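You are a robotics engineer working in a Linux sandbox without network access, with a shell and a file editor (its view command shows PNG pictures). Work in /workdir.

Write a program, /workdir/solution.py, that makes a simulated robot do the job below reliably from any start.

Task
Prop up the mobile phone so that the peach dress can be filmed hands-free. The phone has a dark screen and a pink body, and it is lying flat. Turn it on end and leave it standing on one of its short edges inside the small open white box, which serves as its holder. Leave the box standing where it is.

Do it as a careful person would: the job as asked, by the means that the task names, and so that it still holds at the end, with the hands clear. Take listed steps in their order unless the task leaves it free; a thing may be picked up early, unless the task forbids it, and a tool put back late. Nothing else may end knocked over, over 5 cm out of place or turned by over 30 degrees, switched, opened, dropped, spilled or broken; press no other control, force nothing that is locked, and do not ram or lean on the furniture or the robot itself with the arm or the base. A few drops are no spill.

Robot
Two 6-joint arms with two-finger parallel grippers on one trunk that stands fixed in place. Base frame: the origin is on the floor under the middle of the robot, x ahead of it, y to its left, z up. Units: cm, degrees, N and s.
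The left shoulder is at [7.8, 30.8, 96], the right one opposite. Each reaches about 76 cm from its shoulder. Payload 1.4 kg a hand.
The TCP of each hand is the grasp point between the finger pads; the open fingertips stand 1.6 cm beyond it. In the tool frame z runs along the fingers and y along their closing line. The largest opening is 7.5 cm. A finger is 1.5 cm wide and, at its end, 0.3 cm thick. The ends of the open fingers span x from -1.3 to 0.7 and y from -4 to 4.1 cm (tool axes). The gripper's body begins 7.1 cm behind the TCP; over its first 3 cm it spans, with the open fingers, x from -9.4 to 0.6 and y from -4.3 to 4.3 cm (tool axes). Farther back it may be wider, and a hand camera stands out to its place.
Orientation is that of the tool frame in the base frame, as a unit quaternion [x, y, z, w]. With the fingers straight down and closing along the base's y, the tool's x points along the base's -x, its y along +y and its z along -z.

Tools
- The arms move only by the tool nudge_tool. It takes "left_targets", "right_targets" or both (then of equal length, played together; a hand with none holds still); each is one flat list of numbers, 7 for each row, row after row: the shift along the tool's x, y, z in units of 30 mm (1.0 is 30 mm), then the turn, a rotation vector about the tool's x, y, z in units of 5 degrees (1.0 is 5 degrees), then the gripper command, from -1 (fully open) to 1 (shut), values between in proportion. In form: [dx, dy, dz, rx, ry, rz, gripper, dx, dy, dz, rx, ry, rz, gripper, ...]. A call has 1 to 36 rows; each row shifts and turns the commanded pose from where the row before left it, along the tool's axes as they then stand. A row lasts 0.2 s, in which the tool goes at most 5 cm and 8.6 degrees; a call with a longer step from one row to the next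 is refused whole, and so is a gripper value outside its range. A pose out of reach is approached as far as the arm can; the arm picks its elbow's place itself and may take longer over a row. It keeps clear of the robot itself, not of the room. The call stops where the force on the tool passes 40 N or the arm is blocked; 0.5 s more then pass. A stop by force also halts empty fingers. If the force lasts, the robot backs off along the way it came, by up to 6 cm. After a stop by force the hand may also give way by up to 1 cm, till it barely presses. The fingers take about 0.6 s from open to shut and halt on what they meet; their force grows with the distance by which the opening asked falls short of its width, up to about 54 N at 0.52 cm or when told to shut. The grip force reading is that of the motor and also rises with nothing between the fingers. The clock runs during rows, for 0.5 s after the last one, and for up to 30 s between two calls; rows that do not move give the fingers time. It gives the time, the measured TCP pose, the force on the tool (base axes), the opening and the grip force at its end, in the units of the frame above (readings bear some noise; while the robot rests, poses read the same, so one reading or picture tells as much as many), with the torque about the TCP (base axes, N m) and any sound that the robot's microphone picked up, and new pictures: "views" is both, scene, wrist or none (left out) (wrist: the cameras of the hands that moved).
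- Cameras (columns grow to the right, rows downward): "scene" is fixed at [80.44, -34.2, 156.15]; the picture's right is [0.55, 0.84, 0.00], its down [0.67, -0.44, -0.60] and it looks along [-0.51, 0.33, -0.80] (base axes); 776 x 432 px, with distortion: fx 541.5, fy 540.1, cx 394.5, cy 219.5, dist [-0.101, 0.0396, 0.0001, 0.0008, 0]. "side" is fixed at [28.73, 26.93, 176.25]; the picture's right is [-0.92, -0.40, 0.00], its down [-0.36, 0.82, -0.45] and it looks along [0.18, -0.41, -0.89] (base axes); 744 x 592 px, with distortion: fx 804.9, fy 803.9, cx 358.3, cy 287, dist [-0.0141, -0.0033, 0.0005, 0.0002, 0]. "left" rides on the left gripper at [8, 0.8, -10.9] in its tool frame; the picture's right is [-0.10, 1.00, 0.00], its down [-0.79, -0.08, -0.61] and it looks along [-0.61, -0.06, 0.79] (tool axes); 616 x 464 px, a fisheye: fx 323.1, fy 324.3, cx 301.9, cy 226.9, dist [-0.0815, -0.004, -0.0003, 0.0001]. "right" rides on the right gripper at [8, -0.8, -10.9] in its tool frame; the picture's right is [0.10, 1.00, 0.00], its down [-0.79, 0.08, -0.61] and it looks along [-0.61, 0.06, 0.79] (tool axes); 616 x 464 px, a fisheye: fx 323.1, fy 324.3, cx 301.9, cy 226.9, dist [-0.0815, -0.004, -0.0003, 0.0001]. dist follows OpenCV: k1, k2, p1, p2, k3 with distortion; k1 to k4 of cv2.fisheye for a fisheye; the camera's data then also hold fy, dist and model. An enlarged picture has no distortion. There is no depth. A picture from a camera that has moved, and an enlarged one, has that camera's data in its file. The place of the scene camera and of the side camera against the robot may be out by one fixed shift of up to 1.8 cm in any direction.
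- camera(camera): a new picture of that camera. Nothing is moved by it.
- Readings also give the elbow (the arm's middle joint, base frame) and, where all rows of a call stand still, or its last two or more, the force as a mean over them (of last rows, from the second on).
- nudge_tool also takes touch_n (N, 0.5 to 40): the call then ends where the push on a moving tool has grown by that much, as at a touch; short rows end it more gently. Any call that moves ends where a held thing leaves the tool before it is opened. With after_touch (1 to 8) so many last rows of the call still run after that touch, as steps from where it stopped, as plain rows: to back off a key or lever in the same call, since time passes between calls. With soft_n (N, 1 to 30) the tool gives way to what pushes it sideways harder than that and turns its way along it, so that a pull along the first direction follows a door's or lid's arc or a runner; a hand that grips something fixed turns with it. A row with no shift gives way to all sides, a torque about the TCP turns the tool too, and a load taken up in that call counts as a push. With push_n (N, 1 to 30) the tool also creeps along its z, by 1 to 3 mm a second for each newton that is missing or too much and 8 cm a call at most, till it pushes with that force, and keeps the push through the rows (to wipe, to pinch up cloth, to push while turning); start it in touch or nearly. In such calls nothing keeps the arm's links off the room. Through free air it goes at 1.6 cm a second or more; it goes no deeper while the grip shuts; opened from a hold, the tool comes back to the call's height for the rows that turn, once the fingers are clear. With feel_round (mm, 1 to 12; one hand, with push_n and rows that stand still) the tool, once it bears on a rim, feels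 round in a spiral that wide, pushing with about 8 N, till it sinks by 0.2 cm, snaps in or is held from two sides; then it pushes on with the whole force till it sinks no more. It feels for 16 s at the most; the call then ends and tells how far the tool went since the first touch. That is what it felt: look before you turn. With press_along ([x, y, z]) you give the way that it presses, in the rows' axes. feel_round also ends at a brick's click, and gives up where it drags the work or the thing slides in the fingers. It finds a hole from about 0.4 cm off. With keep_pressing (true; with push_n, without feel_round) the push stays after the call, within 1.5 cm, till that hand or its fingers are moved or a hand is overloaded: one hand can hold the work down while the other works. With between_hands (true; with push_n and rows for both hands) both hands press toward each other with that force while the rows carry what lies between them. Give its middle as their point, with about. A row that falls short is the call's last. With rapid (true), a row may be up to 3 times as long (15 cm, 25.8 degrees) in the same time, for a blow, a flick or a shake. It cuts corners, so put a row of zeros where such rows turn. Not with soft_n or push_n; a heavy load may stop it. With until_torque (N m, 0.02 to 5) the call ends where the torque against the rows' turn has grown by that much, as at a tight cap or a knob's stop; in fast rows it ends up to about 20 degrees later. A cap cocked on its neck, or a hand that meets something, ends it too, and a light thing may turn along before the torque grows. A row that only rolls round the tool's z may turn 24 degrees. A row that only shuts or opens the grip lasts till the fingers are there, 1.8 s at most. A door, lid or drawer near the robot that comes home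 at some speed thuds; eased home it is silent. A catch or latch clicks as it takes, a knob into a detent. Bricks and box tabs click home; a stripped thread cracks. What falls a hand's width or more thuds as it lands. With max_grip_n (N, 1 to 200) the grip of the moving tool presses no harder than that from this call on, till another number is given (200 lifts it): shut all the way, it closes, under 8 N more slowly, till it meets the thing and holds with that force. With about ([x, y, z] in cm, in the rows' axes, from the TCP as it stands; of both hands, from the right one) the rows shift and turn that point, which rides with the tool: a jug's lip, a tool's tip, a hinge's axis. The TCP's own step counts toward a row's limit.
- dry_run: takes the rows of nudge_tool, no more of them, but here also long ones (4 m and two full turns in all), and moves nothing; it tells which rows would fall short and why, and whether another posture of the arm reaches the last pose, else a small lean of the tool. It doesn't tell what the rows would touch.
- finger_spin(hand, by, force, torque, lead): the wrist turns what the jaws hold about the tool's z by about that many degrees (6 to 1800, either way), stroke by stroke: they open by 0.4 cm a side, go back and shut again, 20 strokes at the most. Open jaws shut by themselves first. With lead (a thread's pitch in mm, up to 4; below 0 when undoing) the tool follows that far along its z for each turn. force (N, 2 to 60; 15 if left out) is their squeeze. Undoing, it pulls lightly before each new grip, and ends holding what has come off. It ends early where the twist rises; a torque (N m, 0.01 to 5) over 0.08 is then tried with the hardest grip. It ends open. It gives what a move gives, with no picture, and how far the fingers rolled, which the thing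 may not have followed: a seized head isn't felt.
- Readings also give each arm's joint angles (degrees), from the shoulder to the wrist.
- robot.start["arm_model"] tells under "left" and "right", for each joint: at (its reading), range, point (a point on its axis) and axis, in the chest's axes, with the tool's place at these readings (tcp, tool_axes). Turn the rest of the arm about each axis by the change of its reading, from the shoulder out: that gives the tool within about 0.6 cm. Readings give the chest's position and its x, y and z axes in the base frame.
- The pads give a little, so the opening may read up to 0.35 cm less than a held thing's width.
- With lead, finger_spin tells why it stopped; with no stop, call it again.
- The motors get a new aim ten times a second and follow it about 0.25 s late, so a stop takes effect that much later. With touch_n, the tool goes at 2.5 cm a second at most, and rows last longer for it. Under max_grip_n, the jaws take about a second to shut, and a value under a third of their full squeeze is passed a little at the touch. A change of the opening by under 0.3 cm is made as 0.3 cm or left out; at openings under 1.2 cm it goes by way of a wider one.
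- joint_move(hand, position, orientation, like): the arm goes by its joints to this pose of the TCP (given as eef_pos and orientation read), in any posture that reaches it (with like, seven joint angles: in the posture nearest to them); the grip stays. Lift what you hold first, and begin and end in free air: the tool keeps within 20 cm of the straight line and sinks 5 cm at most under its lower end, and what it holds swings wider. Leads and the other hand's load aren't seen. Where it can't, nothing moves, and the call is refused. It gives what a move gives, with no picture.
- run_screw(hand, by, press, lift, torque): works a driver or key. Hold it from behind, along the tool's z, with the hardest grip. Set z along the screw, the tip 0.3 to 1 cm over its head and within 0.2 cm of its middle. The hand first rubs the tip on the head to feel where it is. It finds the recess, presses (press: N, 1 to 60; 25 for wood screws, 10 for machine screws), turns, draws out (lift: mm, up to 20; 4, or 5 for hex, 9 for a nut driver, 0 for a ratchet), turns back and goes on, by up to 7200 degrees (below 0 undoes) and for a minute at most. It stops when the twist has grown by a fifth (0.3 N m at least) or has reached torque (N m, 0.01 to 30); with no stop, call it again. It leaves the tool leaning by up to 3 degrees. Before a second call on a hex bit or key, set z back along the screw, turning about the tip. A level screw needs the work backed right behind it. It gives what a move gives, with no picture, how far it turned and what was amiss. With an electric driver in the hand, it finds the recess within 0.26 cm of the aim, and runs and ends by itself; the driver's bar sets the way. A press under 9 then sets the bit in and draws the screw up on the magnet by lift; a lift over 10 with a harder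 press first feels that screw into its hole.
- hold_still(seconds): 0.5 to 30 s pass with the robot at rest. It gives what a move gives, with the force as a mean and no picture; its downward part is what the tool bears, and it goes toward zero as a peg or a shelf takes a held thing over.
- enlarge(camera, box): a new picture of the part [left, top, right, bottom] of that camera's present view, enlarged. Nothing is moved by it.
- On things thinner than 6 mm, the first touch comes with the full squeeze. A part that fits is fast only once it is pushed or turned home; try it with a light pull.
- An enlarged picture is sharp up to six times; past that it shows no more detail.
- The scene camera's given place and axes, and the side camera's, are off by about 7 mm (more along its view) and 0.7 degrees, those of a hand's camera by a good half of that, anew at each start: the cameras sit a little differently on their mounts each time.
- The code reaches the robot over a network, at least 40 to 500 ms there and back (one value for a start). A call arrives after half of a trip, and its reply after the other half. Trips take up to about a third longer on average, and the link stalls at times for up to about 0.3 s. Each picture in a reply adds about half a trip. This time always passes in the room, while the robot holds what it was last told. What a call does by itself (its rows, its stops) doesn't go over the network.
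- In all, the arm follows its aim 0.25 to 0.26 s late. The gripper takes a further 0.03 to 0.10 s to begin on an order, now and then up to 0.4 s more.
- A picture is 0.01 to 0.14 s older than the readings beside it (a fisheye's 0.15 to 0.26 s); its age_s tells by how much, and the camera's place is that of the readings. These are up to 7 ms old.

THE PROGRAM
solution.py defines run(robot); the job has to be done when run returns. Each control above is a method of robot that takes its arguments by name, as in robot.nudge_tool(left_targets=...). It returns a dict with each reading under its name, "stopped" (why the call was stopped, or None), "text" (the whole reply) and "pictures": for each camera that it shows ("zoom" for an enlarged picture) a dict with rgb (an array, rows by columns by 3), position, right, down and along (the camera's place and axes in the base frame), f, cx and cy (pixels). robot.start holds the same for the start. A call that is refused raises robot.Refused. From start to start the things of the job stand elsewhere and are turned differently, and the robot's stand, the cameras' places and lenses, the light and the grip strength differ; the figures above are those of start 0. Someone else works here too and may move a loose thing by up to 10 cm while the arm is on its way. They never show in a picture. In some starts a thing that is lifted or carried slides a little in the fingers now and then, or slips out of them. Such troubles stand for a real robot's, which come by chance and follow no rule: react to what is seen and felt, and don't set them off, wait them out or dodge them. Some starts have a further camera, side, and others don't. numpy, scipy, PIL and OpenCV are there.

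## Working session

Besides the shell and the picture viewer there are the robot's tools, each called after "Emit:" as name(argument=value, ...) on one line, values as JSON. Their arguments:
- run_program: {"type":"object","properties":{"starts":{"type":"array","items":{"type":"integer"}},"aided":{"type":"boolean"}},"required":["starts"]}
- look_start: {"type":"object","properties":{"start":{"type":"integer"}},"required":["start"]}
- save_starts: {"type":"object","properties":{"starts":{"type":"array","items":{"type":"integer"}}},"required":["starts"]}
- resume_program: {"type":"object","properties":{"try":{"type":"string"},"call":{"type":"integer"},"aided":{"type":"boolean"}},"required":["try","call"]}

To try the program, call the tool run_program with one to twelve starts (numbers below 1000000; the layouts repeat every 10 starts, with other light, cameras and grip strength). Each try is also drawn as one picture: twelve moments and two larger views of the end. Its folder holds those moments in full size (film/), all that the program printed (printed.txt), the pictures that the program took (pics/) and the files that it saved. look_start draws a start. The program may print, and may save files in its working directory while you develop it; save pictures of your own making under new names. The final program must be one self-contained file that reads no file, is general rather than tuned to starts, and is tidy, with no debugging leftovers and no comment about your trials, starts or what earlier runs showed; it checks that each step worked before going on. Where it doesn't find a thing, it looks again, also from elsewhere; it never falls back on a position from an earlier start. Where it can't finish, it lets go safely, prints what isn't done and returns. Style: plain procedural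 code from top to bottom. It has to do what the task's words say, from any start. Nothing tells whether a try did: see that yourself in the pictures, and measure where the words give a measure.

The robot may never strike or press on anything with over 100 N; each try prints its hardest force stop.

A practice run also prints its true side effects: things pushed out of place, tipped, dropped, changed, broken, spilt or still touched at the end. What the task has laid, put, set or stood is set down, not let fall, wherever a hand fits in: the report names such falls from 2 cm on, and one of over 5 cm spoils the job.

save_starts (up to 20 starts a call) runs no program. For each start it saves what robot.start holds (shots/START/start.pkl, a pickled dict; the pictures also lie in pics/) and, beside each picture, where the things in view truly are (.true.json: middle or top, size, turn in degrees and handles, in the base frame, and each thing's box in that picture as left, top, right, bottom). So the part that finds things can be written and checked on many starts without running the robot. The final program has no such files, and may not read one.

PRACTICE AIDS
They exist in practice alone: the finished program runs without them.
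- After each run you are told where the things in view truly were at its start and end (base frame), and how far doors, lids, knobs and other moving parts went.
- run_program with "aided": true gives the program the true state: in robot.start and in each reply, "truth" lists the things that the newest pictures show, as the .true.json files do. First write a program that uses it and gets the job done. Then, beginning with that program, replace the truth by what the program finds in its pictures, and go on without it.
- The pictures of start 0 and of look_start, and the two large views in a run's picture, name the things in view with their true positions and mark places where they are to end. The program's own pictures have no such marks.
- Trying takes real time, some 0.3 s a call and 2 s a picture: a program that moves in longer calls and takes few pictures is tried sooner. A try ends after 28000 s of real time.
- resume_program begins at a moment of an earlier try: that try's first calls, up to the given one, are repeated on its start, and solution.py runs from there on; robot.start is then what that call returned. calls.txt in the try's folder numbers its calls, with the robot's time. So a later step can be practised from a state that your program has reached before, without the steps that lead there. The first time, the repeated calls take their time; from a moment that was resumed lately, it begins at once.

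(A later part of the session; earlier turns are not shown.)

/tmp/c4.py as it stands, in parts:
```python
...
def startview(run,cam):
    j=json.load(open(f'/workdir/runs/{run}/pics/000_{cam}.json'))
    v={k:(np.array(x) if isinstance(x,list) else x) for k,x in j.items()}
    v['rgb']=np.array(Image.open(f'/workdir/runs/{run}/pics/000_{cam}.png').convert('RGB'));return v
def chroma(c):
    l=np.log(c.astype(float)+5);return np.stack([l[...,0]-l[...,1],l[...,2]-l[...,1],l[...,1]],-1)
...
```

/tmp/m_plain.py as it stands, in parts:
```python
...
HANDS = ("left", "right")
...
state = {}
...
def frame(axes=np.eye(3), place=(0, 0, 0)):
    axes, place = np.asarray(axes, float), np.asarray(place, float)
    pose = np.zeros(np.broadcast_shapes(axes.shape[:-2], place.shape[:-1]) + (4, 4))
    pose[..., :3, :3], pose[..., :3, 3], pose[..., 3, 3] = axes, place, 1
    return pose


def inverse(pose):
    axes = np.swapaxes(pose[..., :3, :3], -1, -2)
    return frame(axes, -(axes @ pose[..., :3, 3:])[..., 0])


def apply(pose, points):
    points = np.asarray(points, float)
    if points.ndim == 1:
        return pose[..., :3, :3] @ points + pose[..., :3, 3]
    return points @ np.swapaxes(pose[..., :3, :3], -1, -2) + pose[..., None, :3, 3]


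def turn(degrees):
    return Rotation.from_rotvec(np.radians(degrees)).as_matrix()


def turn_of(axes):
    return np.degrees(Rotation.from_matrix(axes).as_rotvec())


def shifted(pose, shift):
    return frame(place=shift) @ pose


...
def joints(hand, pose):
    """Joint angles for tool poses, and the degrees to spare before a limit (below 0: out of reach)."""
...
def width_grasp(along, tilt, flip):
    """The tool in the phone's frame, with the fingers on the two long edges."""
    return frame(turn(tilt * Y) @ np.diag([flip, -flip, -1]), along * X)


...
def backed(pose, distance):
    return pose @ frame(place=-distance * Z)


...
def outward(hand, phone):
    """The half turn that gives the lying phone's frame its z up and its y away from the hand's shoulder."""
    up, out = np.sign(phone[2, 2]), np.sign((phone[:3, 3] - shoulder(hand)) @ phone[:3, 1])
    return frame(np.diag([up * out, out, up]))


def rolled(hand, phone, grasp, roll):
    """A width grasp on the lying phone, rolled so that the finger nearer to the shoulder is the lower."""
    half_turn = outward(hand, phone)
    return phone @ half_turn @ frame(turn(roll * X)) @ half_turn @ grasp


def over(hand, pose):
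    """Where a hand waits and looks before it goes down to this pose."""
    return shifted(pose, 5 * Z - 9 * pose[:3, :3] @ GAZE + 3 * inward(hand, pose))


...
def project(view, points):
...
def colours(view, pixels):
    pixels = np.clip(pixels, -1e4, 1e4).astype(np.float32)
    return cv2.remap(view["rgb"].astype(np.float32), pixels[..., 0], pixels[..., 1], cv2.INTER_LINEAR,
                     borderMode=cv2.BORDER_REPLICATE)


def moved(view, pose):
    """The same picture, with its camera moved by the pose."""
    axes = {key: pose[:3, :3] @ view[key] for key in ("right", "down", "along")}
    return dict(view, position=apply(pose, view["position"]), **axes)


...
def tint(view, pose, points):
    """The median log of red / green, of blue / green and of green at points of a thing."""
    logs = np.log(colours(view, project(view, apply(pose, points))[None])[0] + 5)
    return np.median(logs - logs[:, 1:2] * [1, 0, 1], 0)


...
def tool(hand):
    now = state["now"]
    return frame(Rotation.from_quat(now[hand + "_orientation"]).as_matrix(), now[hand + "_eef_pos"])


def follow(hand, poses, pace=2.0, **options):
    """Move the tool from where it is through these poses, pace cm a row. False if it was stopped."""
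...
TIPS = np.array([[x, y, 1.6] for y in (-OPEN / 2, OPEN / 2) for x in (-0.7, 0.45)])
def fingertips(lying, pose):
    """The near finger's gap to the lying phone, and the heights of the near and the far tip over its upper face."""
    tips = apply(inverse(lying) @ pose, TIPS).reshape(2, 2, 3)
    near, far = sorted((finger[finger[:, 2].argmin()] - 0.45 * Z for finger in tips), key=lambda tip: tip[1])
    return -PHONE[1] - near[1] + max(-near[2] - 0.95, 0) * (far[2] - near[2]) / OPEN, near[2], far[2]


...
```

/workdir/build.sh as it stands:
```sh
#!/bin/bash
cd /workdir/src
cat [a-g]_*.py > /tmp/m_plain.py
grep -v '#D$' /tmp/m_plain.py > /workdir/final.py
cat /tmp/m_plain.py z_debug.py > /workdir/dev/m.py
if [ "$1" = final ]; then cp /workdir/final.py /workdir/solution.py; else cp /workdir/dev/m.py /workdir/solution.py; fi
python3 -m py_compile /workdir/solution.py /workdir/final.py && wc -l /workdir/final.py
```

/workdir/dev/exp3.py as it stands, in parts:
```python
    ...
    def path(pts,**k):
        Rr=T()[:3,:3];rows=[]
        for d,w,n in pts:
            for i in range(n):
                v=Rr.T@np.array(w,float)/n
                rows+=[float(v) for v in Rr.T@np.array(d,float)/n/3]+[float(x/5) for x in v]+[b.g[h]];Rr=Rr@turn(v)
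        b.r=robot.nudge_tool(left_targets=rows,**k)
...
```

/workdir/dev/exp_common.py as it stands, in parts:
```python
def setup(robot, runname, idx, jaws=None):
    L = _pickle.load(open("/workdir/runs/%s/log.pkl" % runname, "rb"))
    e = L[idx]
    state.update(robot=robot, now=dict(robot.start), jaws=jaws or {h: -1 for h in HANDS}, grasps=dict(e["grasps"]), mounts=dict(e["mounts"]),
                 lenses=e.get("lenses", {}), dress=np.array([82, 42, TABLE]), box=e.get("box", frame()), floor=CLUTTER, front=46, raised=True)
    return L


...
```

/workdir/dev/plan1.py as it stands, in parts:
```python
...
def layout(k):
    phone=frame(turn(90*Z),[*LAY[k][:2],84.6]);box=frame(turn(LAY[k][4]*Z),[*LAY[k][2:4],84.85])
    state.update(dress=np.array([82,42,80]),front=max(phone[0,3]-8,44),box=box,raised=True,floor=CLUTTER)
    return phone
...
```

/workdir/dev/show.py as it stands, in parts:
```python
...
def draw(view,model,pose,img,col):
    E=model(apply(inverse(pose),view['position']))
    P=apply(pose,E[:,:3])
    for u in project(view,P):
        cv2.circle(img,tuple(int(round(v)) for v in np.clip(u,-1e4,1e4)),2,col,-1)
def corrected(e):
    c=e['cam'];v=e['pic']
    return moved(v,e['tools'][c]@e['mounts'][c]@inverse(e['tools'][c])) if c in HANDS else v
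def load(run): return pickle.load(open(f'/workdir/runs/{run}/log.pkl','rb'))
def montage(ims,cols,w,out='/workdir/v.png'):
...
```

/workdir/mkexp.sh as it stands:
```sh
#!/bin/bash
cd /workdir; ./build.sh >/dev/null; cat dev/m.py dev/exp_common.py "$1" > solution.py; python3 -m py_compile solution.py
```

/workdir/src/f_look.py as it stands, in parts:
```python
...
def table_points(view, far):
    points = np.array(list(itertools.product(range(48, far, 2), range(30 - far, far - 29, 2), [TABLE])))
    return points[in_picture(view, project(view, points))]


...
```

```bash
cd /workdir && cat dev/off1.py dev/plan1.py dev/show.py /tmp/c4.py; ls shots | head -30
```

```text
# offline survey + plan on saved starts (zoom emulated from the whole picture)
from m import *
import m,pickle,json,glob,time,sys
def fake_picture(camera,pose=None,half=None): return ST['pictures'][camera]
m.picture=fake_picture;m.note_fit=lambda **k:None;out=[]
m.log=lambda *a:out.append(' '.join(str(x) for x in a))
for s in range(int(sys.argv[1]),int(sys.argv[2])):
    ST=pickle.load(open(f'/workdir/shots/{s}/start.pkl','rb'));out.clear()
    state.update(now=dict(ST),grasps={h:None for h in HANDS},lenses=dict(ST['pictures']),box=frame(),floor=CLUTTER,front=46,dress=find_dress(ST['pictures'].values()))
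    t=time.time();boxes,phone=survey();t1=time.time();state['front']=max(phone[0,3]-8,44);mer,h,g=best_pick(phone)
    print(s,[' '.join(o.split()[:3]) for o in out],state['box'][:2,3],phone[:3,3],heading(phone[:3,0]).round(),'%.1f'%mer,h,g[0,3],np.degrees(np.arcsin(-g[0,2])).round(),best_roll(h,phone,g)[1],'%.1f %.1f'%(t1-t,time.time()-t1))
from m import *
import m,time,json,glob
np.set_printoptions(precision=1,suppress=True,linewidth=220)
LAY=[(54,6,44.9,-25.6,-177),(49,1,40.9,-21.1,166),(54,6,44.9,-18.2,-76),(54,11,52.6,-9.2,-81),(59,11,52.8,-6.4,109),(54,11,47.6,-2.8,105),(54,1,49.1,-30.4,26),(49,6,48.8,-18.8,75),(54,6,46.2,-22.1,-3),(49,1,48,-16.5,113)]
def layout(k):
    phone=frame(turn(90*Z),[*LAY[k][:2],84.6]);box=frame(turn(LAY[k][4]*Z),[*LAY[k][2:4],84.85])
    state.update(dress=np.array([82,42,80]),front=max(phone[0,3]-8,44),box=box,raised=True,floor=CLUTTER)
    return phone
if __name__=='__main__':
  for k in range(10):
    phone=layout(k);M=meeting_places();H=rank_holds('right');print(k,' '.join('%d/%d:%.1f%s'%(heading(-h[:3,2]).round(),h[2,1],mm,w) for h,mm,w in H[:7]))
    for along in (-3,-1):
      o=''
      for tilt in (0,10,20,30,38):
        g=width_grasp(along,tilt,1);mer,roll=best_roll('left',phone,g)
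        if mer>-1:
            mm,mp,h=best_meeting('left',g,phone@g,H,M)
            o+=' | t%d r%d p%.1f m%.1f h%d'%(tilt,roll,mer,mm,heading(-h[:3,2]).round() if h is not None else 0)
      print('   ',along,o)
import sys,pickle
from m import *
from PIL import Image
def draw(view,model,pose,img,col):
    E=model(apply(inverse(pose),view['position']))
    P=apply(pose,E[:,:3])
    for u in project(view,P):
        cv2.circle(img,tuple(int(round(v)) for v in np.clip(u,-1e4,1e4)),2,col,-1)
def corrected(e):
    c=e['cam'];v=e['pic']
    return moved(v,e['tools'][c]@e['mounts'][c]@inverse(e['tools'][c])) if c in HANDS else v
def load(run): return pickle.load(open(f'/workdir/runs/{run}/log.pkl','rb'))
def montage(ims,cols,w,out='/workdir/v.png'):
    ims=[Image.fromarray(i) for i in ims]
    ims=[i.resize((w,int(i.height*w/i.width)),Image.LANCZOS) for i in ims]
    rows=[ims[i:i+cols] for i in range(0,len(ims),cols)]
    W=Image.new('RGB',(w*cols,sum(max(i.height for i in r) for r in rows)));y=0
    for r in rows:
        for k,i in enumerate(r): W.paste(i,(k*w,y))
        y+=max(i.height for i in r)
    W.save(out)
if __name__=='__main__':
    ims=[]
    for a in sys.argv[3:]:
        run,idx=a.split(':');L=load(run)
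        for i in idx.split(','):
            e=L[int(i)];v=corrected(e);img=v['rgb'].copy()
            for f in e.get('fits',[]):
                pv=moved(v,f['shift']) if 'shift' in f else v
                draw(pv,box_edges if f.get('box') else phone_edges,f['pose'],img,(255,0,0) if f.get('box') else (0,255,0))
            cv2.putText(img,'%s %d %s %.0fs'%(run[-8:],e['n'],e['cam'],e['clock']),(5,22),0,.8,(255,255,0),2)
            ims.append(img)
    montage(ims,int(sys.argv[1]),int(sys.argv[2]))
import sys;sys.path.insert(0,'/workdir/dev')
from show import *
import os,json
def startview(run,cam):
    j=json.load(open(f'/workdir/runs/{run}/pics/000_{cam}.json'))
    v={k:(np.array(x) if isinstance(x,list) else x) for k,x in j.items()}
    v['rgb']=np.array(Image.open(f'/workdir/runs/{run}/pics/000_{cam}.png').convert('RGB'));return v
def chroma(c):
    l=np.log(c.astype(float)+5);return np.stack([l[...,0]-l[...,1],l[...,2]-l[...,1],l[...,1]],-1)
def body(view,pose,d=.2):
    E=phone_edges(apply(inverse(pose),view['position']));E=E[E[:,9]==0]
    px=project(view,apply(pose,E[:,:3]-E[:,6:9]*d));ok=in_picture(view,px)
    c=chroma(colours(view,px[ok][None])[0]);return np.median(c[c[:,2]>np.percentile(c[:,2],30)],0)
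if __name__=='__main__':
  ims=[]
  for r in sorted(os.listdir('/workdir/runs')):
    if r[:3] not in('010','012','013','014'): continue
    L=load(r);o=r[1:3]+'/'+r[9:].ljust(2)
    for h in HANDS:
        E=[e for e in L if e['cam']==h and e.get('fits') and 'guess' in e['fits'][0] and 'group' not in e['fits'][0]]
        if not E: continue
        e=E[0];v=corrected(e);b=body(v,e['fits'][0]['pose']);c=chroma(v['rgb'][::8,::8]).reshape(-1,3);t=np.median(c[c[:,2]>4.5],0)
        s=chroma(startview(r,h)['rgb'][::4,::4]).reshape(-1,3);s1=np.median(s[s[:,2]>4.5],0);s2=np.median(s[(s[:,2]>3.3)&(s[:,2]<4.2)],0)
        o+=' | %s P%5.2f%6.2f %.1f pic%5.2f%6.2f start%5.2f%6.2f'%(h[0],*b,*t[:2],*s1[:2])
        if r=='014_start31': ims+=[v['rgb'],startview(r,h)['rgb'],L[9]['pic']['rgb']]
    print(o)
  montage(ims,3,400)
0
1
10
11
12
13
14
15
16
17
18
19
2
3
4
5
6
7
8
9
```

```bash
cd /workdir && ls runs/014_start24 | head; sed -n 14,40p runs/014_start24/calls.txt | cut -c1-330
```

```text
calls.txt
film
film.png
log.pkl
log.txt
pics
printed.txt
solution.py
14 27.6 s nudge_tool
15 28.0 s enlarge
16 30.6 s nudge_tool
17 31.0 s enlarge
18 33.1 s nudge_tool
19 33.5 s enlarge
20 35.3 s nudge_tool
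21 35.7 s enlarge
22 37.5 s nudge_tool
23 37.8 s enlarge
24 39.6 s nudge_tool
25 40.0 s enlarge
26 42.4 s nudge_tool
27 42.9 s enlarge
28 45.3 s nudge_tool
29 45.6 s enlarge
30 47.3 s nudge_tool
31 47.8 s enlarge
32 49.4 s nudge_tool
33 49.8 s enlarge
34 51.6 s nudge_tool
35 58.1 s nudge_tool
36 58.5 s camera
37 59.1 s camera
38 60.2 s enlarge
39 61.4 s enlarge
40 63.2 s enlarge
```

```bash
cd /workdir && cat dev/exp_common.py; cat /tmp/e1.py | head -40; cd dev && python3 - <<'E'
from show import *
L=load('014_start24')
for e in L[:22]:
    t=e['tools']['left'];print(e['n'],e['cam'],'%.1f'%e['clock'],t[:3,3],t[:3,2],joints('left',t)[0].round(),joints('left',t)[1].round())
E
```

```text
def setup(robot, runname, idx, jaws=None):
    L = _pickle.load(open("/workdir/runs/%s/log.pkl" % runname, "rb"))
    e = L[idx]
    state.update(robot=robot, now=dict(robot.start), jaws=jaws or {h: -1 for h in HANDS}, grasps=dict(e["grasps"]), mounts=dict(e["mounts"]),
                 lenses=e.get("lenses", {}), dress=np.array([82, 42, TABLE]), box=e.get("box", frame()), floor=CLUTTER, front=46, raised=True)
    return L


def truth(cam="scene"):
    r = state["robot"].enlarge(camera=cam, box=[200, 100, 700, 400])
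    t = {x["name"]: x for x in r["truth"] if "centre" in x}
    return [(k[:5], t[k]["centre"], t[k].get("yaw"), t[k].get("tilt")) for k in ("phone", "glasses case") if k in t]

def _run(robot):
    setup(robot, "014_start32", 12, dict(left=1, right=-1))
    h = "left"; n = state["now"]
    print(n["left_opening"], n["left_gripper_force"], truth())
    a = backed(shifted(tool(h), 1.5 * Z), 1); b = over(h, tool(h)); last = tool(h); rows = []
    for pose in (a, b):
        step = inverse(last) @ pose; shift = step[:3, 3]; count = int(np.linalg.norm(shift)) + 1
        rows += [[*shift / count / 3, 0, 0, 0, 1]] * count; last = pose
    for k in range(0, 12, 2):
        r = call("nudge_tool", left_targets=np.ravel(rows[k:k + 2]).tolist())
        print(n["clock"], n["left_eef_pos"], n["left_opening"], n["left_gripper_force"], n["left_wrist_force"], truth(), (r["stopped"] or "")[:60])
        if r["stopped"]: break
0 scene 0.0 [25.66 46.97 99.54] [-0.    0.01 -1.  ] [-35.   5.  96.  79.  91. -35.] 9.0
1 side 0.0 [25.66 46.97 99.54] [-0.    0.01 -1.  ] [-35.   5.  96.  79.  91. -35.] 9.0
2 scene 0.0 [25.66 46.97 99.54] [-0.    0.01 -1.  ] [-35.   5.  96.  79.  91. -35.] 9.0
3 side 0.0 [25.66 46.97 99.54] [-0.    0.01 -1.  ] [-35.   5.  96.  79.  91. -35.] 9.0
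4 scene 0.0 [25.66 46.97 99.54] [-0.    0.01 -1.  ] [-35.   5.  96.  79.  91. -35.] 9.0
5 side 0.0 [25.66 46.97 99.54] [-0.    0.01 -1.  ] [-35.   5.  96.  79.  91. -35.] 9.0
6 left 19.4 [53.86 19.64 94.31] [ 0.29 -0.34 -0.9 ] [ 12.  31.  75.  53.  74. -78.] 35.0
7 left 19.4 [53.86 19.64 94.31] [ 0.29 -0.34 -0.9 ] [ 12.  31.  75.  53.  74. -78.] 35.0
8 left 24.4 [57.41  9.73 87.98] [ 0.22 -0.34 -0.91] [ 22.  53.  52.  56.  77. -71.] 14.0
9 left 27.6 [57.35 10.2  84.94] [ 0.2  -0.32 -0.93] [ 21.  56.  53.  54.  77. -70.] 15.0
10 left 30.6 [59.48  9.96 85.  ] [ 0.2  -0.31 -0.93] [ 21.  65.  35.  63.  77. -70.] 4.0
11 left 33.1 [59.38 10.49 82.43] [ 0.13 -0.29 -0.95] [ 20.  78.  14.  75.  77. -71.] -0.0
12 left 35.3 [60.59 10.37 87.91] [ 0.23 -0.32 -0.92] [ 20.  72.  14.  74.  77. -71.] -0.0
13 left 37.5 [60.44 10.43 88.73] [ 0.23 -0.32 -0.92] [ 20.  72.  14.  75.  77. -71.] -0.0
14 left 39.6 [60.2  10.54 89.67] [ 0.23 -0.32 -0.92] [ 20.  70.  14.  76.  77. -71.] -0.0
15 left 42.4 [59.36 10.94 87.06] [ 0.27 -0.26 -0.93] [ 21.  61.  39.  60.  82. -60.] 6.0
16 left 45.3 [59.5  10.6  87.51] [ 0.25 -0.24 -0.94] [ 21.  70.  19.  73.  82. -59.] 0.0
17 left 47.3 [59.75 10.53 88.53] [ 0.26 -0.25 -0.93] [ 21.  72.  14.  75.  82. -59.] -0.0
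18 left 49.4 [59.5  10.63 88.56] [ 0.26 -0.25 -0.93] [ 21.  69.  20.  72.  82. -59.] 0.0
19 scene 58.1 [ 26.67  37.19 100.5 ] [-0.05  0.01 -1.  ] [-15.   0.  99.  83.  91. -16.] 5.0
20 side 58.1 [ 26.67  37.19 100.5 ] [-0.05  0.01 -1.  ] [-15.   0.  99.  83.  91. -16.] 5.0
21 scene 58.1 [ 26.67  37.19 100.5 ] [-0.05  0.01 -1.  ] [-15.   0.  99.  83.  91. -16.] 5.0
```

```bash
cd /workdir && cat > /tmp/e1.py <<'E'

def _run(robot):
    L = setup(robot, "014_start24", 10)
    h = "left"; n = state["now"]
    phone = L[10]["fits"][0]["pose"]
    lying = phone @ outward(h, phone)
    pose = tool(h); gap, near, far = fingertips(lying, pose)
    print(gap, near, far, n["left_joint angles"], joints(h, pose))
    def dry(goal):
        step = inverse(tool(h)) @ goal
        r = robot.dry_run(left_targets=[*step[:3, 3] / 3, *turn_of(step[:3, :3]) / 5, -1])
        print("DRY", r["text"][:400], [k for k in r if k not in n])
    dry(pose); dry(shifted(pose, 0.5 * lying[:3, 1])); dry(shifted(pose, 1.0 * lying[:3, 1]))
    follow(h, [shifted(pose, (gap + 0.25) * lying[:3, 1] + max(0.55 - far, 0) * lying[:3, 2])], pace=0.5)
    print(n["text"][:700])
    follow(h, [backed(shifted(tool(h), 2 * Z), 2), over(h, pose)], pace=1.0)
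    print(n["text"][:700])
E
./mkexp.sh /tmp/e1.py
```

```text
(no output)
```

Emit:
resume_program(try="014_start24", call=17, aided=true)

```text
start 24: the program ran to its end; ended at 36 s after 5 calls; force stops 0; side effects: none; picture: runs/016_start24/film.png
truly, at the start (base frame, cm): phone middle [59.0, 11.0, 84.6], turned -90.0 degrees; small gift box top [52.8, -6.4, 80.3], turned 109.0 degrees; small gift box middle [52.8, -6.4, 84.8], turned 109.0 degrees; record key middle [59.0, 5.2, 85.2], slid to -0.0 (shut 0.0, open 0.2); tape dispenser middle [57.0, -36.0, 83.6], turned -90.0 degrees; glasses case lid middle [59.0, 11.0, 83.5], turned to -0.0 degrees (shut 0.0, open 105.0); glasses case middle [59.0, 11.0, 81.0], turned -90.0 degrees
truly, at the end (base frame, cm): phone middle [61.7, 11.0, 84.6], turned -78.0 degrees; small gift box top [52.8, -6.4, 80.3], turned 109.0 degrees; record key middle [62.8, 5.3, 85.2], slid to -0.0 (shut 0.0, open 0.2); glasses case lid middle [60.4, 10.9, 83.5], turned to -0.0 degrees (shut 0.0, open 105.0); glasses case middle [60.4, 10.9, 81.0], turned -84.0 degrees; small gift box middle [52.8, -6.4, 84.8], turned 109.0 degrees; polish lid middle [78.0, -4.0, 81.5], turned -90.0 degrees; polish tin middle [78.0, -4.0, 80.8], turned -90.0 degrees; third bench drawer middle [65.8, -6.3, 67.3], slid to -0.0 (shut 0.0, open 34.0); polish dauber middle [77.0, -13.0, 83.7], turned -90.0 degrees; shoe brush middle [87.5, -10.0, 82.0], turned -85.0 degrees; tape dispenser middle [57.0, -36.0, 83.6], turned -90.0 degrees; second bench drawer middle [65.8, 44.2, 67.3], slid to 0.0 (shut 0.0, open 34.0)
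truly, parts that move: record key slides from 0 (shut) to 2 (open) mm: -0 at the start, -0 to -0 on the way, -0 at the end; glasses case lid turns from 0 (shut) to 105 (open) degrees: -0 at the start, -0 to -0 on the way, -0 at the end; second bench drawer slides from 0 (shut) to 340 (open) mm: 0 at the start, 0 to 0 on the way, 0 at the end; third bench drawer slides from 0 (shut) to 340 (open) mm: -0 at the start, -0 to -0 on the way, -0 at the end
0.8214118397718976 -2.1193496641749916 0.14861503724577935 [20.9, 65.0, 0.0, 35.1, 62.4, 77.2, -70.4] (array([ 20.88,  65.04,  34.9 ,  62.5 ,  77.13, -70.43]), np.float64(4.382353316628738))
DRY every row is in reach ['every row is in reach']
DRY every row is in reach ['every row is in reach']
DRY every row is in reach ['every row is in reach']
clock: 34.2
left_eef_pos: [59.36, 10.44, 82.5]
left_orientation: [0.715, 0.68, -0.051, 0.153]
left_wrist_force: [4.0, -2.4, -3.4]
left_mean force: [0.29, -0.97, -0.83]
left_wrist_torque: [0.06, 0.13, 0.07]
left_opening: 7.5
left_gripper_force: 0.1
left_joint angles: [20.5, 76.7, 0.0, 16.6, 73.1, 77.2, -70.8]
left_elbow: [31.91, 20.31, 102.1]
right_eef_pos: [27.2, -37.52, 100.93]
right_orientation: [0.003, 1.0, -0.003, -0.002]
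right_wrist_force: [2.0, -0.8, 0.4]
right_mean force: [2.72, -0.06, 0.99]
right_wrist_torque: [-0.1, 0.0, -0.07]
right_opening: 7.5
right_gripper_force: 0.0
right_joint angles: [-16.2, -0.8, 0.0, 98.7, 82.2, 90.3, -15.9]
right_elbow: [7.61, -30.5, 122.41]
left joints al
clock: 35.5
left_eef_pos: [60.57, 10.23, 86.16]
left_orientation: [0.716, 0.672, -0.031, 0.189]
left_wrist_force: [-4.9, 1.3, 0.1]
left_wrist_torque: [-0.07, -0.05, 0.09]
left_opening: 7.5
left_gripper_force: 0.0
left_joint angles: [20.3, 72.7, 0.0, 17.2, 71.8, 77.2, -71.3]
left_elbow: [31.48, 20.6, 103.9]
left hand out of reach, approached as far as the arm can: row 2 (row 2: the arm can't take that pose from this posture; short by 1.0 cm and 0.0 degrees)
right_eef_pos: [27.2, -37.52, 100.93]
right_orientation: [0.003, 1.0, -0.003, -0.002]
right_wrist_force: [2.4, 0.2, 0.6]
right_wrist_torque: [-0.06, 0.04, -0.06]
right_opening: 7.5
right_gripper_force: 0.2
right_joint angles: [-16.2, -0.8,
```

```bash
cd /workdir/dev && python3 - <<'E'
from plan1 import *
layout(4)
for xy,z in (((54,6),84.6),((54,1),84.6),((59,11),84.6),((59,6),84.6),((62,11),84.6),((56,25),80.5),((54,6),80.5),((59,11),80.5)):
    phone=frame(turn(90*Z),[*xy,z])
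    for roll in ((18,8) if z>82 else (2,11)):
        print(xy,z,'roll',roll,'  '.join('t%d: %s'%(t,'/'.join('%.0f'%joints('left',rolled('left',phone,width_grasp(a,t,1),roll))[1] for a in (-3,-1,1))) for t in (0,20,30,38,45,52)))
E
```

```text
(54, 6) 84.6 roll 18 t0: 5/11/16  t20: 28/33/37  t30: 38/42/45  t38: 44/48/51  t45: 49/52/50  t52: 46/45/43
(54, 6) 84.6 roll 8 t0: -12/-7/-1  t20: 9/14/18  t30: 19/23/26  t38: 26/29/32  t45: 32/34/36  t52: 37/39/40
(54, 1) 84.6 roll 18 t0: -11/-4/2  t20: 15/20/26  t30: 26/31/35  t38: 34/38/42  t45: 40/44/48  t52: 46/48/47
(54, 1) 84.6 roll 8 t0: -27/-21/-15  t20: -3/2/7  t30: 9/13/17  t38: 17/21/25  t45: 24/27/31  t52: 30/33/36
(59, 11) 84.6 roll 18 t0: -2/3/8  t20: 17/20/23  t30: 24/26/29  t38: 28/30/32  t45: 31/33/34  t52: 34/34/35
(59, 11) 84.6 roll 8 t0: -20/-16/-12  t20: -3/-0/3  t30: 4/6/8  t38: 9/11/12  t45: 13/14/15  t52: 16/17/17
(59, 6) 84.6 roll 18 t0: -15/-9/-4  t20: 7/11/15  t30: 15/19/22  t38: 21/24/27  t45: 26/28/30  t52: 29/31/33
(59, 6) 84.6 roll 8 t0: -32/-27/-22  t20: -12/-8/-5  t30: -4/-0/3  t38: 3/6/8  t45: 8/10/12  t52: 13/15/16
(62, 11) 84.6 roll 18 t0: -14/-10/-6  t20: 3/6/9  t30: 10/12/14  t38: 14/16/17  t45: 17/18/19  t52: 19/20/20
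(62, 11) 84.6 roll 8 t0: -33/-29/-25  t20: -17/-14/-11  t30: -10/-8/-6  t38: -5/-4/-2  t45: -2/-1/0  t52: 1/2/2
(56, 25) 80.5 roll 2 t0: 11/13/15  t20: 18/18/18  t30: 19/19/18  t38: 20/19/17  t45: 19/17/15  t52: 18/15/12
(56, 25) 80.5 roll 11 t0: 29/31/33  t20: 36/34/31  t30: 33/30/27  t38: 30/27/24  t45: 27/23/20  t52: 23/19/15
(54, 6) 80.5 roll 2 t0: -19/-13/-8  t20: 3/7/10  t30: 12/16/19  t38: 19/22/25  t45: 25/27/29  t52: 30/32/33
(54, 6) 80.5 roll 11 t0: -3/3/8  t20: 19/24/28  t30: 29/33/36  t38: 36/39/42  t45: 41/43/46  t52: 44/42/41
(59, 11) 80.5 roll 2 t0: -27/-23/-19  t20: -11/-8/-5  t30: -4/-1/0  t38: 1/3/4  t45: 5/6/7  t52: 9/9/9
(59, 11) 80.5 roll 11 t0: -11/-6/-2  t20: 7/10/13  t30: 14/17/19  t38: 19/21/22  t45: 22/23/24  t52: 24/25/25
```

```bash
cd /workdir/dev && python3 - <<'E'
from show import *
L=load('014_start24')
for e in L:
  if 144<e['clock']<186 and e['cam']=='left' and e.get('fits'):
    t=e['tools']['left'];p=e['fits'][0]['pose'];print(e['n'],e['cam'],'%.1f'%e['clock'],t[:3,3],t[:3,2],joints('left',t)[0].round(),'phone',p[:3,3],p[:3,2])
E

```

```text
50 left 145.1 [48.39 29.95 90.36] [ 0.35 -0.14 -0.93] [  2.  22.  96.  41.  82. -50.] phone [54.96 25.11 78.67] [ 0.1  -0.02  0.99]
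51 left 150.2 [56.48 21.48 82.96] [ 0.26 -0.16 -0.95] [ 11.  51.  65.  47.  84. -44.] phone [56.05 25.57 79.92] [ 0.1  -0.03  0.99]
52 left 153.6 [56.85 21.93 82.95] [ 0.25 -0.14 -0.96] [ 11.  54.  61.  50.  85. -44.] phone [56.18 25.72 80.02] [ 0.1  -0.03  0.99]
53 left 156.1 [57.18 22.4  82.15] [ 0.25 -0.13 -0.96] [ 10.  54.  61.  49.  85. -44.] phone [56.25 25.71 80.01] [ 0.1  -0.04  0.99]
54 left 158.7 [58.04 23.2  81.88] [ 0.26 -0.13 -0.96] [  9.  57.  57.  50.  85. -45.] phone [56.38 25.67 80.03] [ 0.09 -0.04  1.  ]
55 left 161.0 [58.18 23.5  80.08] [ 0.13 -0.21 -0.97] [  7.  69.  37.  65.  79. -45.] phone [56.84 25.96 79.76] [ 0.11 -0.03  0.99]
56 left 166.2 [48.24 28.59 87.91] [ 0.23 -0.15 -0.96] [  3.  29.  90.  47.  82. -50.] phone [56.25 25.27 79.63] [ 0.08 -0.02  1.  ]
57 left 170.6 [58.45 22.22 85.41] [ 0.32 -0.15 -0.93] [ 10.  51.  60.  49.  85. -44.] phone [56.03 25.5  80.  ] [ 0.11 -0.03  0.99]
58 left 173.1 [57.28 22.18 83.98] [ 0.25 -0.14 -0.96] [ 10.  54.  57.  53.  85. -43.] phone [56.13 25.45 80.05] [ 0.1  -0.03  0.99]
59 left 176.0 [57.1  22.22 81.78] [ 0.25 -0.14 -0.96] [ 10.  55.  61.  49.  85. -43.] phone [56.35 25.32 79.99] [ 0.1  -0.03  0.99]
60 left 178.6 [57.34 22.43 81.72] [ 0.23 -0.14 -0.96] [ 10.  57.  57.  52.  84. -44.] phone [56.5  25.58 80.02] [ 0.1  -0.04  0.99]
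61 left 181.2 [58.58 23.17 81.75] [ 0.23 -0.15 -0.96] [  9.  60.  51.  55.  83. -45.] phone [56.74 25.7  80.1 ] [ 0.09 -0.04  1.  ]
62 left 183.5 [58.82 23.54 80.05] [ 0.15 -0.18 -0.97] [  7.  70.  34.  65.  81. -44.] phone [57.32 26.07 79.7 ] [ 0.12 -0.03  0.99]
```

```bash
cd /workdir/dev && python3 show.py 2 560 014_start24:54,55,61,62
```

```text
(no output)
```

View /workdir/v.png

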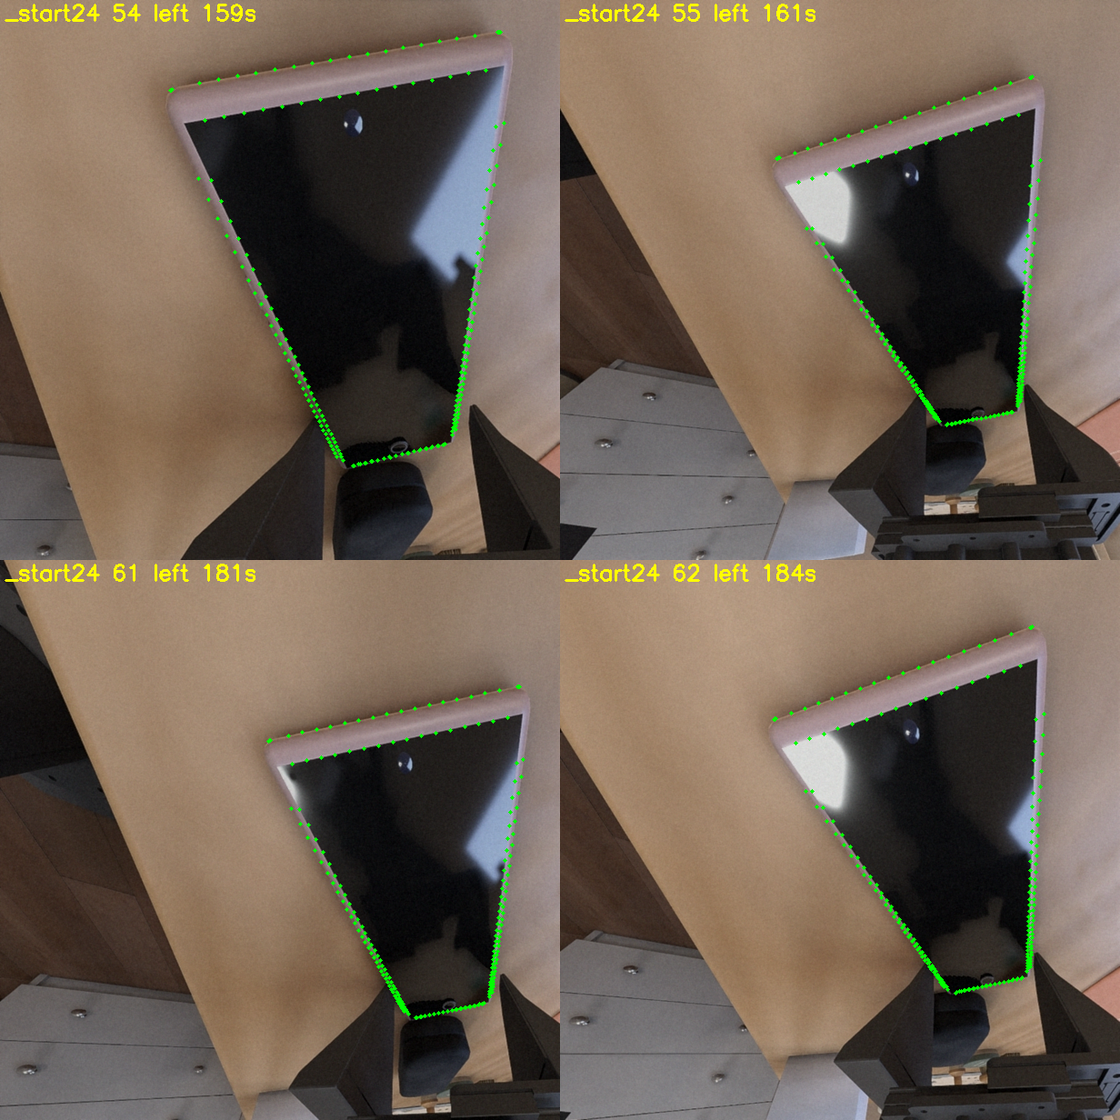

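```bash
cd /workdir/dev && python3 - <<'E'
from show import *
L=load('014_start24');ims=[]
for i in (54,55):
    e=L[i];v=corrected(e);img=v['rgb'].copy();t=e['tools']['left'];p=e['fits'][0]['pose']
    draw(v,finger_edges,t,img,(255,0,0))
    draw(v,phone_edges,p,img,(0,255,0))
    tips=apply(t,TIPS);print(apply(inverse(p),tips), apply(inverse(p),v['position']), apply(inverse(t),v['position']))
    u=project(v,tips)
    for q in u: cv2.circle(img,tuple(q.round().astype(int).tolist()),3,(0,255,255),-1)
    c=u.mean(0).astype(int);r=int(abs(u[0,0]-u[2,0])*0.9)
    ims.append(img[max(c[1]-r//2,0):c[1]+r//2+20,max(c[0]-r,0):c[0]+r])
montage(ims,1,900)
E
```

```text
[[-4.01  3.71  0.14]
 [-2.93  3.64 -0.24]
 [-3.99 -3.66  1.54]
 [-2.91 -3.73  1.17]] [7.84 0.99 9.62] [  7.51   0.72 -10.66]
[[-3.59  4.41 -0.94]
 [-2.51  4.31 -1.32]
 [-4.17 -3.06 -0.54]
 [-3.09 -3.16 -0.92]] [ 7.45 -0.85  8.85] [  6.92   1.15 -11.17]
```

View /workdir/v.png

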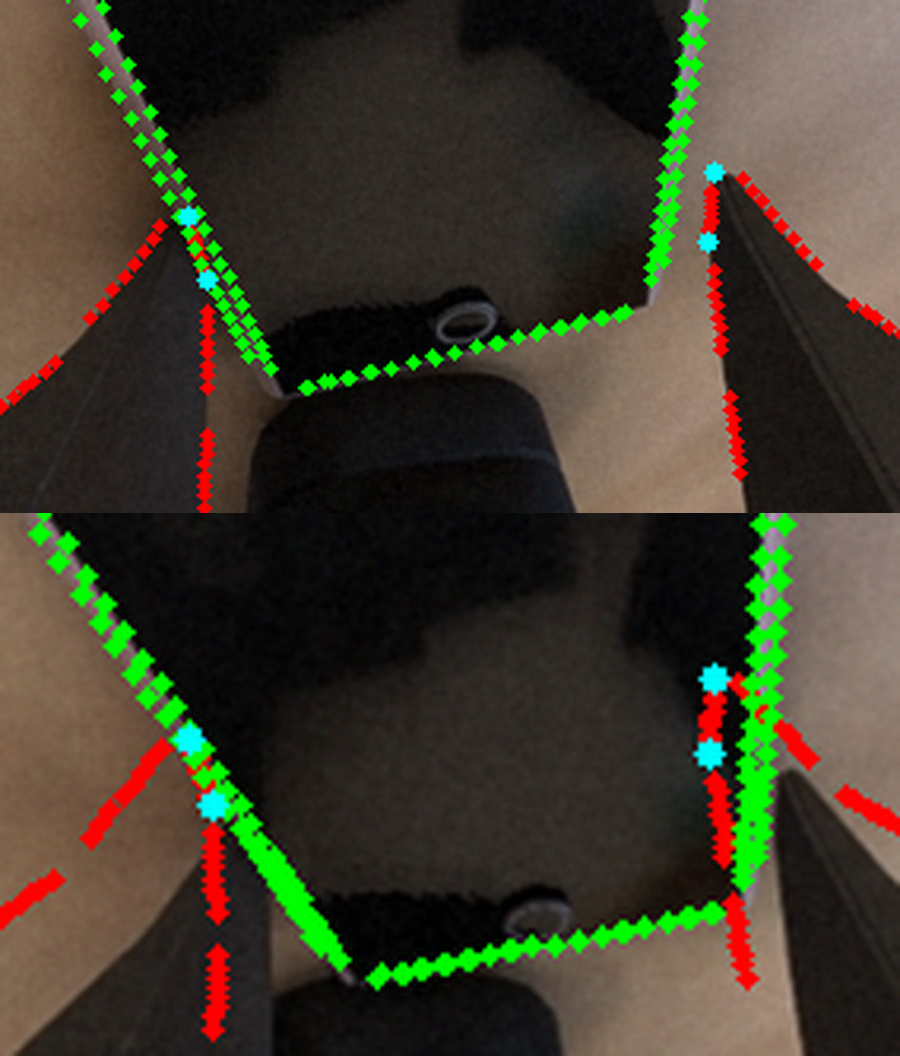

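```bash
cd /workdir/dev && python3 - <<'E'
from show import *
import os
D=[]
for r in sorted(os.listdir('/workdir/runs')):
    if r[:3] not in ('014',): continue
    L=load(r);o=[]
    for e in L:
        if e['cam'] in HANDS:
            d=np.linalg.norm(e['pic']['position']-apply(e['tools'][e['cam']],e['lenses'][e['cam']]['position']));D.append(d)
            if d>0.08:o.append('%d:%.2f'%(e['clock'],d))
    print(r,' '.join(o))
print(len(D),np.percentile(D,[25,50,75,90,95,99]))
print({k:(v if k!='rgb' else v.shape) for k,v in e['pic'].items()})
E
```

```text
Traceback (most recent call last):
  File "<stdin>", line 9, in <module>
KeyError: 'lenses'
```

```bash
cd /workdir/dev && python3 - <<'E'
from show import *
import os
D=[]
for r in sorted(os.listdir('/workdir/runs')):
    if r[:3] not in ('014','013'): continue
    L=load(r);o=[]
    for h in HANDS:
        E=[e for e in L if e['cam']==h]
        if not E: continue
        P=np.array([apply(inverse(e['tools'][h]),e['pic']['position']) for e in E]);d=np.linalg.norm(P-np.median(P,0),axis=1);D+=list(d)
        o+=['%s%d:%.2f'%(h[0],e['clock'],x) for e,x in zip(E,d) if x>0.1]
    print(r,' '.join(o))
print(len(D),np.percentile(D,[25,50,75,90,95,99]))
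print({k:(v if k!='rgb' else v.shape) for k,v in e['pic'].items()} if (e:=E[-1]) else 0)
E
```

```text
013_start14 l23:0.10 l49:0.20
013_start20 l14:0.15 l14:0.15 l18:0.21 l19:0.17 l22:0.13 l23:0.12 l24:0.17 l26:0.21 l28:0.18 l29:0.14 l31:0.20 l36:0.12 l46:0.10 l60:0.11
013_start21 l37:0.20 l51:0.16 l60:0.24
013_start22 
013_start4 l24:0.11
013_start6 l42:0.15 l56:0.13
014_start23 l53:0.21 l85:0.21 l85:0.21 l89:0.19 l94:0.19 l97:0.19 l100:0.19 l103:0.21
014_start24 l33:0.14 l35:0.39 l37:0.69 l39:1.07 l42:0.24 l45:1.39 l47:0.13 l49:0.22 l83:0.81 l88:0.14 l120:0.96 l126:0.21 l150:0.10 l161:0.89 l166:0.21 l183:0.90 l206:0.51 l241:0.67
014_start26 l83:0.10
014_start30 l14:0.11 l14:0.11 l19:0.11 l21:0.13 l25:0.13 l32:0.13
014_start31 
014_start32 l188:0.15 l222:0.14 l222:0.14 l227:0.13 l231:0.12 l235:0.13 l239:0.12 l243:0.13 l246:0.12
314 [0.02 0.04 0.08 0.16 0.21 0.9 ]
{'position': array([32.22,  5.25, 99.16]), 'right': array([-0.16,  0.86,  0.48]), 'down': array([-0.23, -0.5 ,  0.83]), 'along': array([0.96, 0.02, 0.28]), 'f': 507.3, 'cx': 303.3, 'cy': 467.6, 'age_s': 0.255, 'rgb': (616, 616, 3)}
```

```bash
cd /workdir/dev && python3 - <<'E'
from show import *
np.set_printoptions(precision=3,suppress=True)
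L=load('014_start23')
for e in [e for e in L if e['cam']=='left'][::2]:
    v=moved(e['pic'],inverse(e['tools']['left']));print('%.0f'%e['clock'],v['position'],v['right'],v['along'],v['f'],v['cx'],v['cy'])
for e in [e for e in L if e['cam']=='scene'][:4]:
    v=e['pic'];print('%.0f'%e['clock'],v['position'],v['right'],v['along'],v['f'],v['cx'],v['cy'])
import pickle
S=pickle.load(open('/workdir/shots/3/start.pkl','rb'));print({k:(v if k!='rgb' else v.shape) for k,v in S['pictures']['left'].items()},S['left_orientation'],S['left_eef_pos'])
E
```

```text
17 [  7.957   0.867 -10.961] [-0.097  0.995 -0.002] [-0.612 -0.058  0.789] 552.9 306.3 313.9
21 [  7.927   0.859 -10.934] [-0.097  0.995 -0.001] [-0.61  -0.058  0.79 ] 522.6 396.1 564.4
25 [  7.901   0.889 -10.934] [-0.097  0.995 -0.001] [-0.611 -0.059  0.789] 390.0 306.2 468.9
29 [  7.916   0.847 -10.961] [-0.098  0.995 -0.002] [-0.61  -0.059  0.79 ] 314.7 401.4 464.1
33 [  7.901   0.875 -10.955] [-0.098  0.995 -0.   ] [-0.609 -0.059  0.791] 271.0 378.5 441.0
54 [  8.106   0.693 -10.946] [-0.098  0.995  0.003] [-0.607 -0.062  0.792] 270.3 381.2 440.1
85 [  8.131   0.742 -10.892] [-0.097  0.995  0.002] [-0.608 -0.061  0.792] 859.6 355.2 799.4
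94 [  8.107   0.731 -10.902] [-0.098  0.995  0.   ] [-0.607 -0.06   0.793] 893.0 337.3 806.1
101 [  8.104   0.728 -10.912] [-0.098  0.995  0.001] [-0.606 -0.061  0.793] 1243.3 330.9 885.2
0 [ 92.75  11.62 142.48] [-0.21   0.978  0.   ] [-0.724 -0.155 -0.672] 541.5 394.5 219.5
0 [ 92.75  11.62 142.48] [-0.21   0.978  0.   ] [-0.724 -0.155 -0.672] 1533.5 697.2 -81.1
0 [ 92.75  11.62 142.48] [-0.21   0.978  0.   ] [-0.724 -0.155 -0.672] 2160.6 209.4 -355.4
39 [ 92.75  11.62 142.48] [-0.21   0.978  0.   ] [-0.724 -0.155 -0.672] 541.5 394.5 219.5
{'position': array([ 21.81,  16.08, 110.32]), 'right': array([0.099, 0.995, 0.001]), 'down': array([ 0.782, -0.078,  0.619]), 'along': array([ 0.616, -0.06 , -0.785]), 'f': 323.1, 'cx': 301.9, 'cy': 226.9, 'fy': 324.3, 'dist': array([-0.082, -0.004, -0.   ,  0.   ]), 'model': 'fisheye', 'age_s': 0.183, 'rgb': (464, 616, 3)} [0.0, 1.0, 0.001, 0.004] [29.87, 15.26, 99.41]
```

```bash
cd /workdir/dev && python3 - <<'E'
import sys;sys.path.insert(0,'/tmp')
from c4 import *
import pickle
def stat(rgb,q):
    c=chroma(rgb[::4,::4]).reshape(-1,3);return np.median(c[c[:,2]>np.percentile(c[:,2],q)],0) if q else np.median(c[c[:,2]>4.5],0)
R={}
for s in range(20):
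    S=pickle.load(open(f'/workdir/shots/{s}/start.pkl','rb'));o='%2d'%s
    for c in ('scene','side','left','right'):
        if c not in S['pictures']: o+=' | none'; continue
        v=S['pictures'][c];a=stat(v['rgb'],0);b=stat(v['rgb'],60)
        o+=' | %5.2f%6.2f  %5.2f%6.2f'%(*a[:2],*b[:2])
        if c not in HANDS:
            t=tint(v,frame(),table_points(v,64));o+=' t%5.2f%6.2f'%tuple(t[:2])
    print(o)
E
```

```text
 0 |  0.17 -0.16   0.18 -0.17 t 0.17  5.07 |  0.17 -0.14   0.16 -0.12 t 0.17  4.90 |  0.15 -0.11   0.14 -0.11 |  0.15 -0.13   0.15 -0.13
 1 |  0.09 -0.05   0.09 -0.05 t 0.17  5.14 |  0.19 -0.15   0.19 -0.16 t 0.20  5.09 |  0.12 -0.10   0.12 -0.10 |  0.20 -0.15   0.20 -0.14
 2 |  0.12 -0.14   0.13 -0.15 t 0.14  5.12 |  0.16 -0.13   0.17 -0.16 t 0.16  5.11 |  0.16 -0.13   0.16 -0.13 |  0.16 -0.12   0.15 -0.11
 3 |  0.08 -0.04   0.09 -0.10 t 0.16  4.95 |  0.17 -0.10   0.17 -0.11 t 0.17  5.00 |  0.14 -0.09   0.13 -0.09 |  0.19 -0.14   0.18 -0.14
 4 |  0.06 -0.02   0.05  0.00 t 0.16  5.10 |  0.17 -0.08   0.17 -0.08 t 0.05  4.71 |  0.17 -0.10   0.17 -0.10 |  0.16 -0.11   0.15 -0.11
 5 |  0.08 -0.05   0.08 -0.04 t 0.18  5.08 |  0.15 -0.13   0.15 -0.11 t 0.15  5.03 |  0.12 -0.11   0.12 -0.11 |  0.14 -0.10   0.14 -0.10
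 6 |  0.19 -0.13   0.19 -0.12 t 0.19  4.97 |  0.12 -0.09   0.12 -0.09 t 0.13  5.13 |  0.15 -0.11   0.15 -0.11 |  0.15 -0.12   0.15 -0.12
 7 |  0.07 -0.06   0.07 -0.05 t 0.19  5.00 |  0.16 -0.14   0.16 -0.14 t 0.15  5.03 |  0.13 -0.09   0.13 -0.09 |  0.15 -0.10   0.15 -0.10
 8 |  0.16 -0.16   0.16 -0.16 t 0.16  5.12 |  0.18 -0.14   0.17 -0.14 t 0.17  5.19 |  0.13 -0.11   0.13 -0.11 |  0.14 -0.11   0.14 -0.11
 9 |  0.09 -0.06   0.07 -0.04 t 0.18  5.04 |  0.17 -0.11   0.17 -0.11 t 0.16  5.16 |  0.14 -0.09   0.14 -0.09 |  0.18 -0.14   0.18 -0.14
10 |  0.13 -0.12   0.13 -0.11 t 0.15  5.01 |  0.16 -0.16   0.16 -0.17 t 0.17  5.05 |  0.14 -0.12   0.13 -0.12 |  0.17 -0.13   0.17 -0.13
11 |  0.12 -0.09   0.11 -0.08 t 0.18  5.08 |  0.14 -0.14   0.14 -0.15 t 0.15  5.20 |  0.17 -0.14   0.16 -0.14 |  0.17 -0.12   0.17 -0.11
12 |  0.14 -0.14   0.19 -0.19 t 0.20  4.97 |  0.17 -0.10   0.16 -0.09 t 0.15  5.01 |  0.17 -0.13   0.17 -0.13 |  0.14 -0.11   0.15 -0.11
13 |  0.15 -0.15   0.16 -0.16 t 0.17  4.94 |  0.16 -0.11   0.16 -0.10 t 0.16  5.00 |  0.14 -0.11   0.14 -0.10 |  0.13 -0.10   0.13 -0.10
14 |  0.10 -0.06   0.10 -0.06 t 0.19  4.96 |  0.19 -0.15   0.18 -0.14 t 0.19  4.89 |  0.19 -0.15   0.19 -0.15 |  0.13 -0.09   0.12 -0.09
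15 |  0.08 -0.03   0.07 -0.02 t 0.20  4.95 |  0.21 -0.18   0.21 -0.18 t 0.21  4.85 |  0.25 -0.13   0.25 -0.13 |  0.13 -0.09   0.13 -0.09
16 |  0.08 -0.06   0.06 -0.04 t 0.15  4.98 |  0.33 -0.24   0.33 -0.24 t 0.32  5.08 |  0.15 -0.12   0.14 -0.11 |  0.14 -0.09   0.14 -0.09
17 |  0.15 -0.13   0.15 -0.14 t 0.15  5.10 |  0.15 -0.15   0.15 -0.15 t 0.14  5.10 |  0.12 -0.03   0.12 -0.03 |  0.11 -0.09   0.11 -0.08
18 |  0.15 -0.15   0.15 -0.15 t 0.15  5.08 |  0.22 -0.21   0.23 -0.22 t 0.22  5.09 |  0.14 -0.10   0.14 -0.10 |  0.14 -0.11   0.14 -0.11
19 |  0.11 -0.12   0.13 -0.13 t 0.13  5.06 |  0.17 -0.12   0.17 -0.13 t 0.16  5.07 |  0.18 -0.13   0.18 -0.13 |  0.17 -0.13   0.17 -0.13
```

```bash
cd /workdir/dev && python3 - <<'E'
import sys;sys.path.insert(0,'/tmp')
from c4 import *
import pickle
def stat(rgb):
    c=chroma(rgb[::4,::4]).reshape(-1,3);return np.median(c[c[:,2]>4.5],0)[:2]
def tab(v,far):
    P=table_points(v,far);c=chroma(colours(v,project(v,P)[None])[0]);c=c[c[:,2]>np.percentile(c[:,2],40)];return np.median(c,0)[:2]
for far in (64,80):
  A={c:[] for c in ('scene','side','left','right')};B=[]
  for s in range(20):
    S=pickle.load(open(f'/workdir/shots/{s}/start.pkl','rb'))
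    for c,v in S['pictures'].items():
        A[c].append(tab(v,far))
        if c in HANDS: B.append(tab(v,far)-stat(v['rgb']))
  for c in A: print(far,c,np.median(A[c],0),np.std(A[c],0).round(3),np.min(A[c],0),np.max(A[c],0))
  print(np.mean(B,0),np.std(B,0).round(3))
v=startview('014_start31','right');print(tab(v,64),stat(v['rgb']))
E
```

```text
64 scene [ 0.17 -0.17] [0.02 0.03] [ 0.13 -0.22] [ 0.21 -0.11]
64 side [ 0.17 -0.15] [0.04 0.04] [ 0.13 -0.25] [ 0.32 -0.08]
64 left [ 0.15 -0.08] [0.04 0.08] [ 0.07 -0.21] [0.22 0.02]
64 right [ 0.14 -0.09] [0.03 0.04] [ 0.08 -0.14] [ 0.19 -0.01]
[-0.01  0.02] [0.02 0.06]
80 scene [ 0.17 -0.16] [0.02 0.03] [ 0.13 -0.22] [ 0.21 -0.1 ]
80 side [ 0.17 -0.13] [0.04 0.04] [ 0.13 -0.24] [ 0.32 -0.07]
80 left [ 0.13 -0.06] [0.04 0.03] [ 0.06 -0.12] [0.22 0.02]
80 right [ 0.15 -0.1 ] [0.03 0.03] [ 0.1  -0.13] [ 0.21 -0.02]
[-0.01  0.04] [0.02 0.02]
[ 0.02 -0.03] [ 0.04 -0.07]
```

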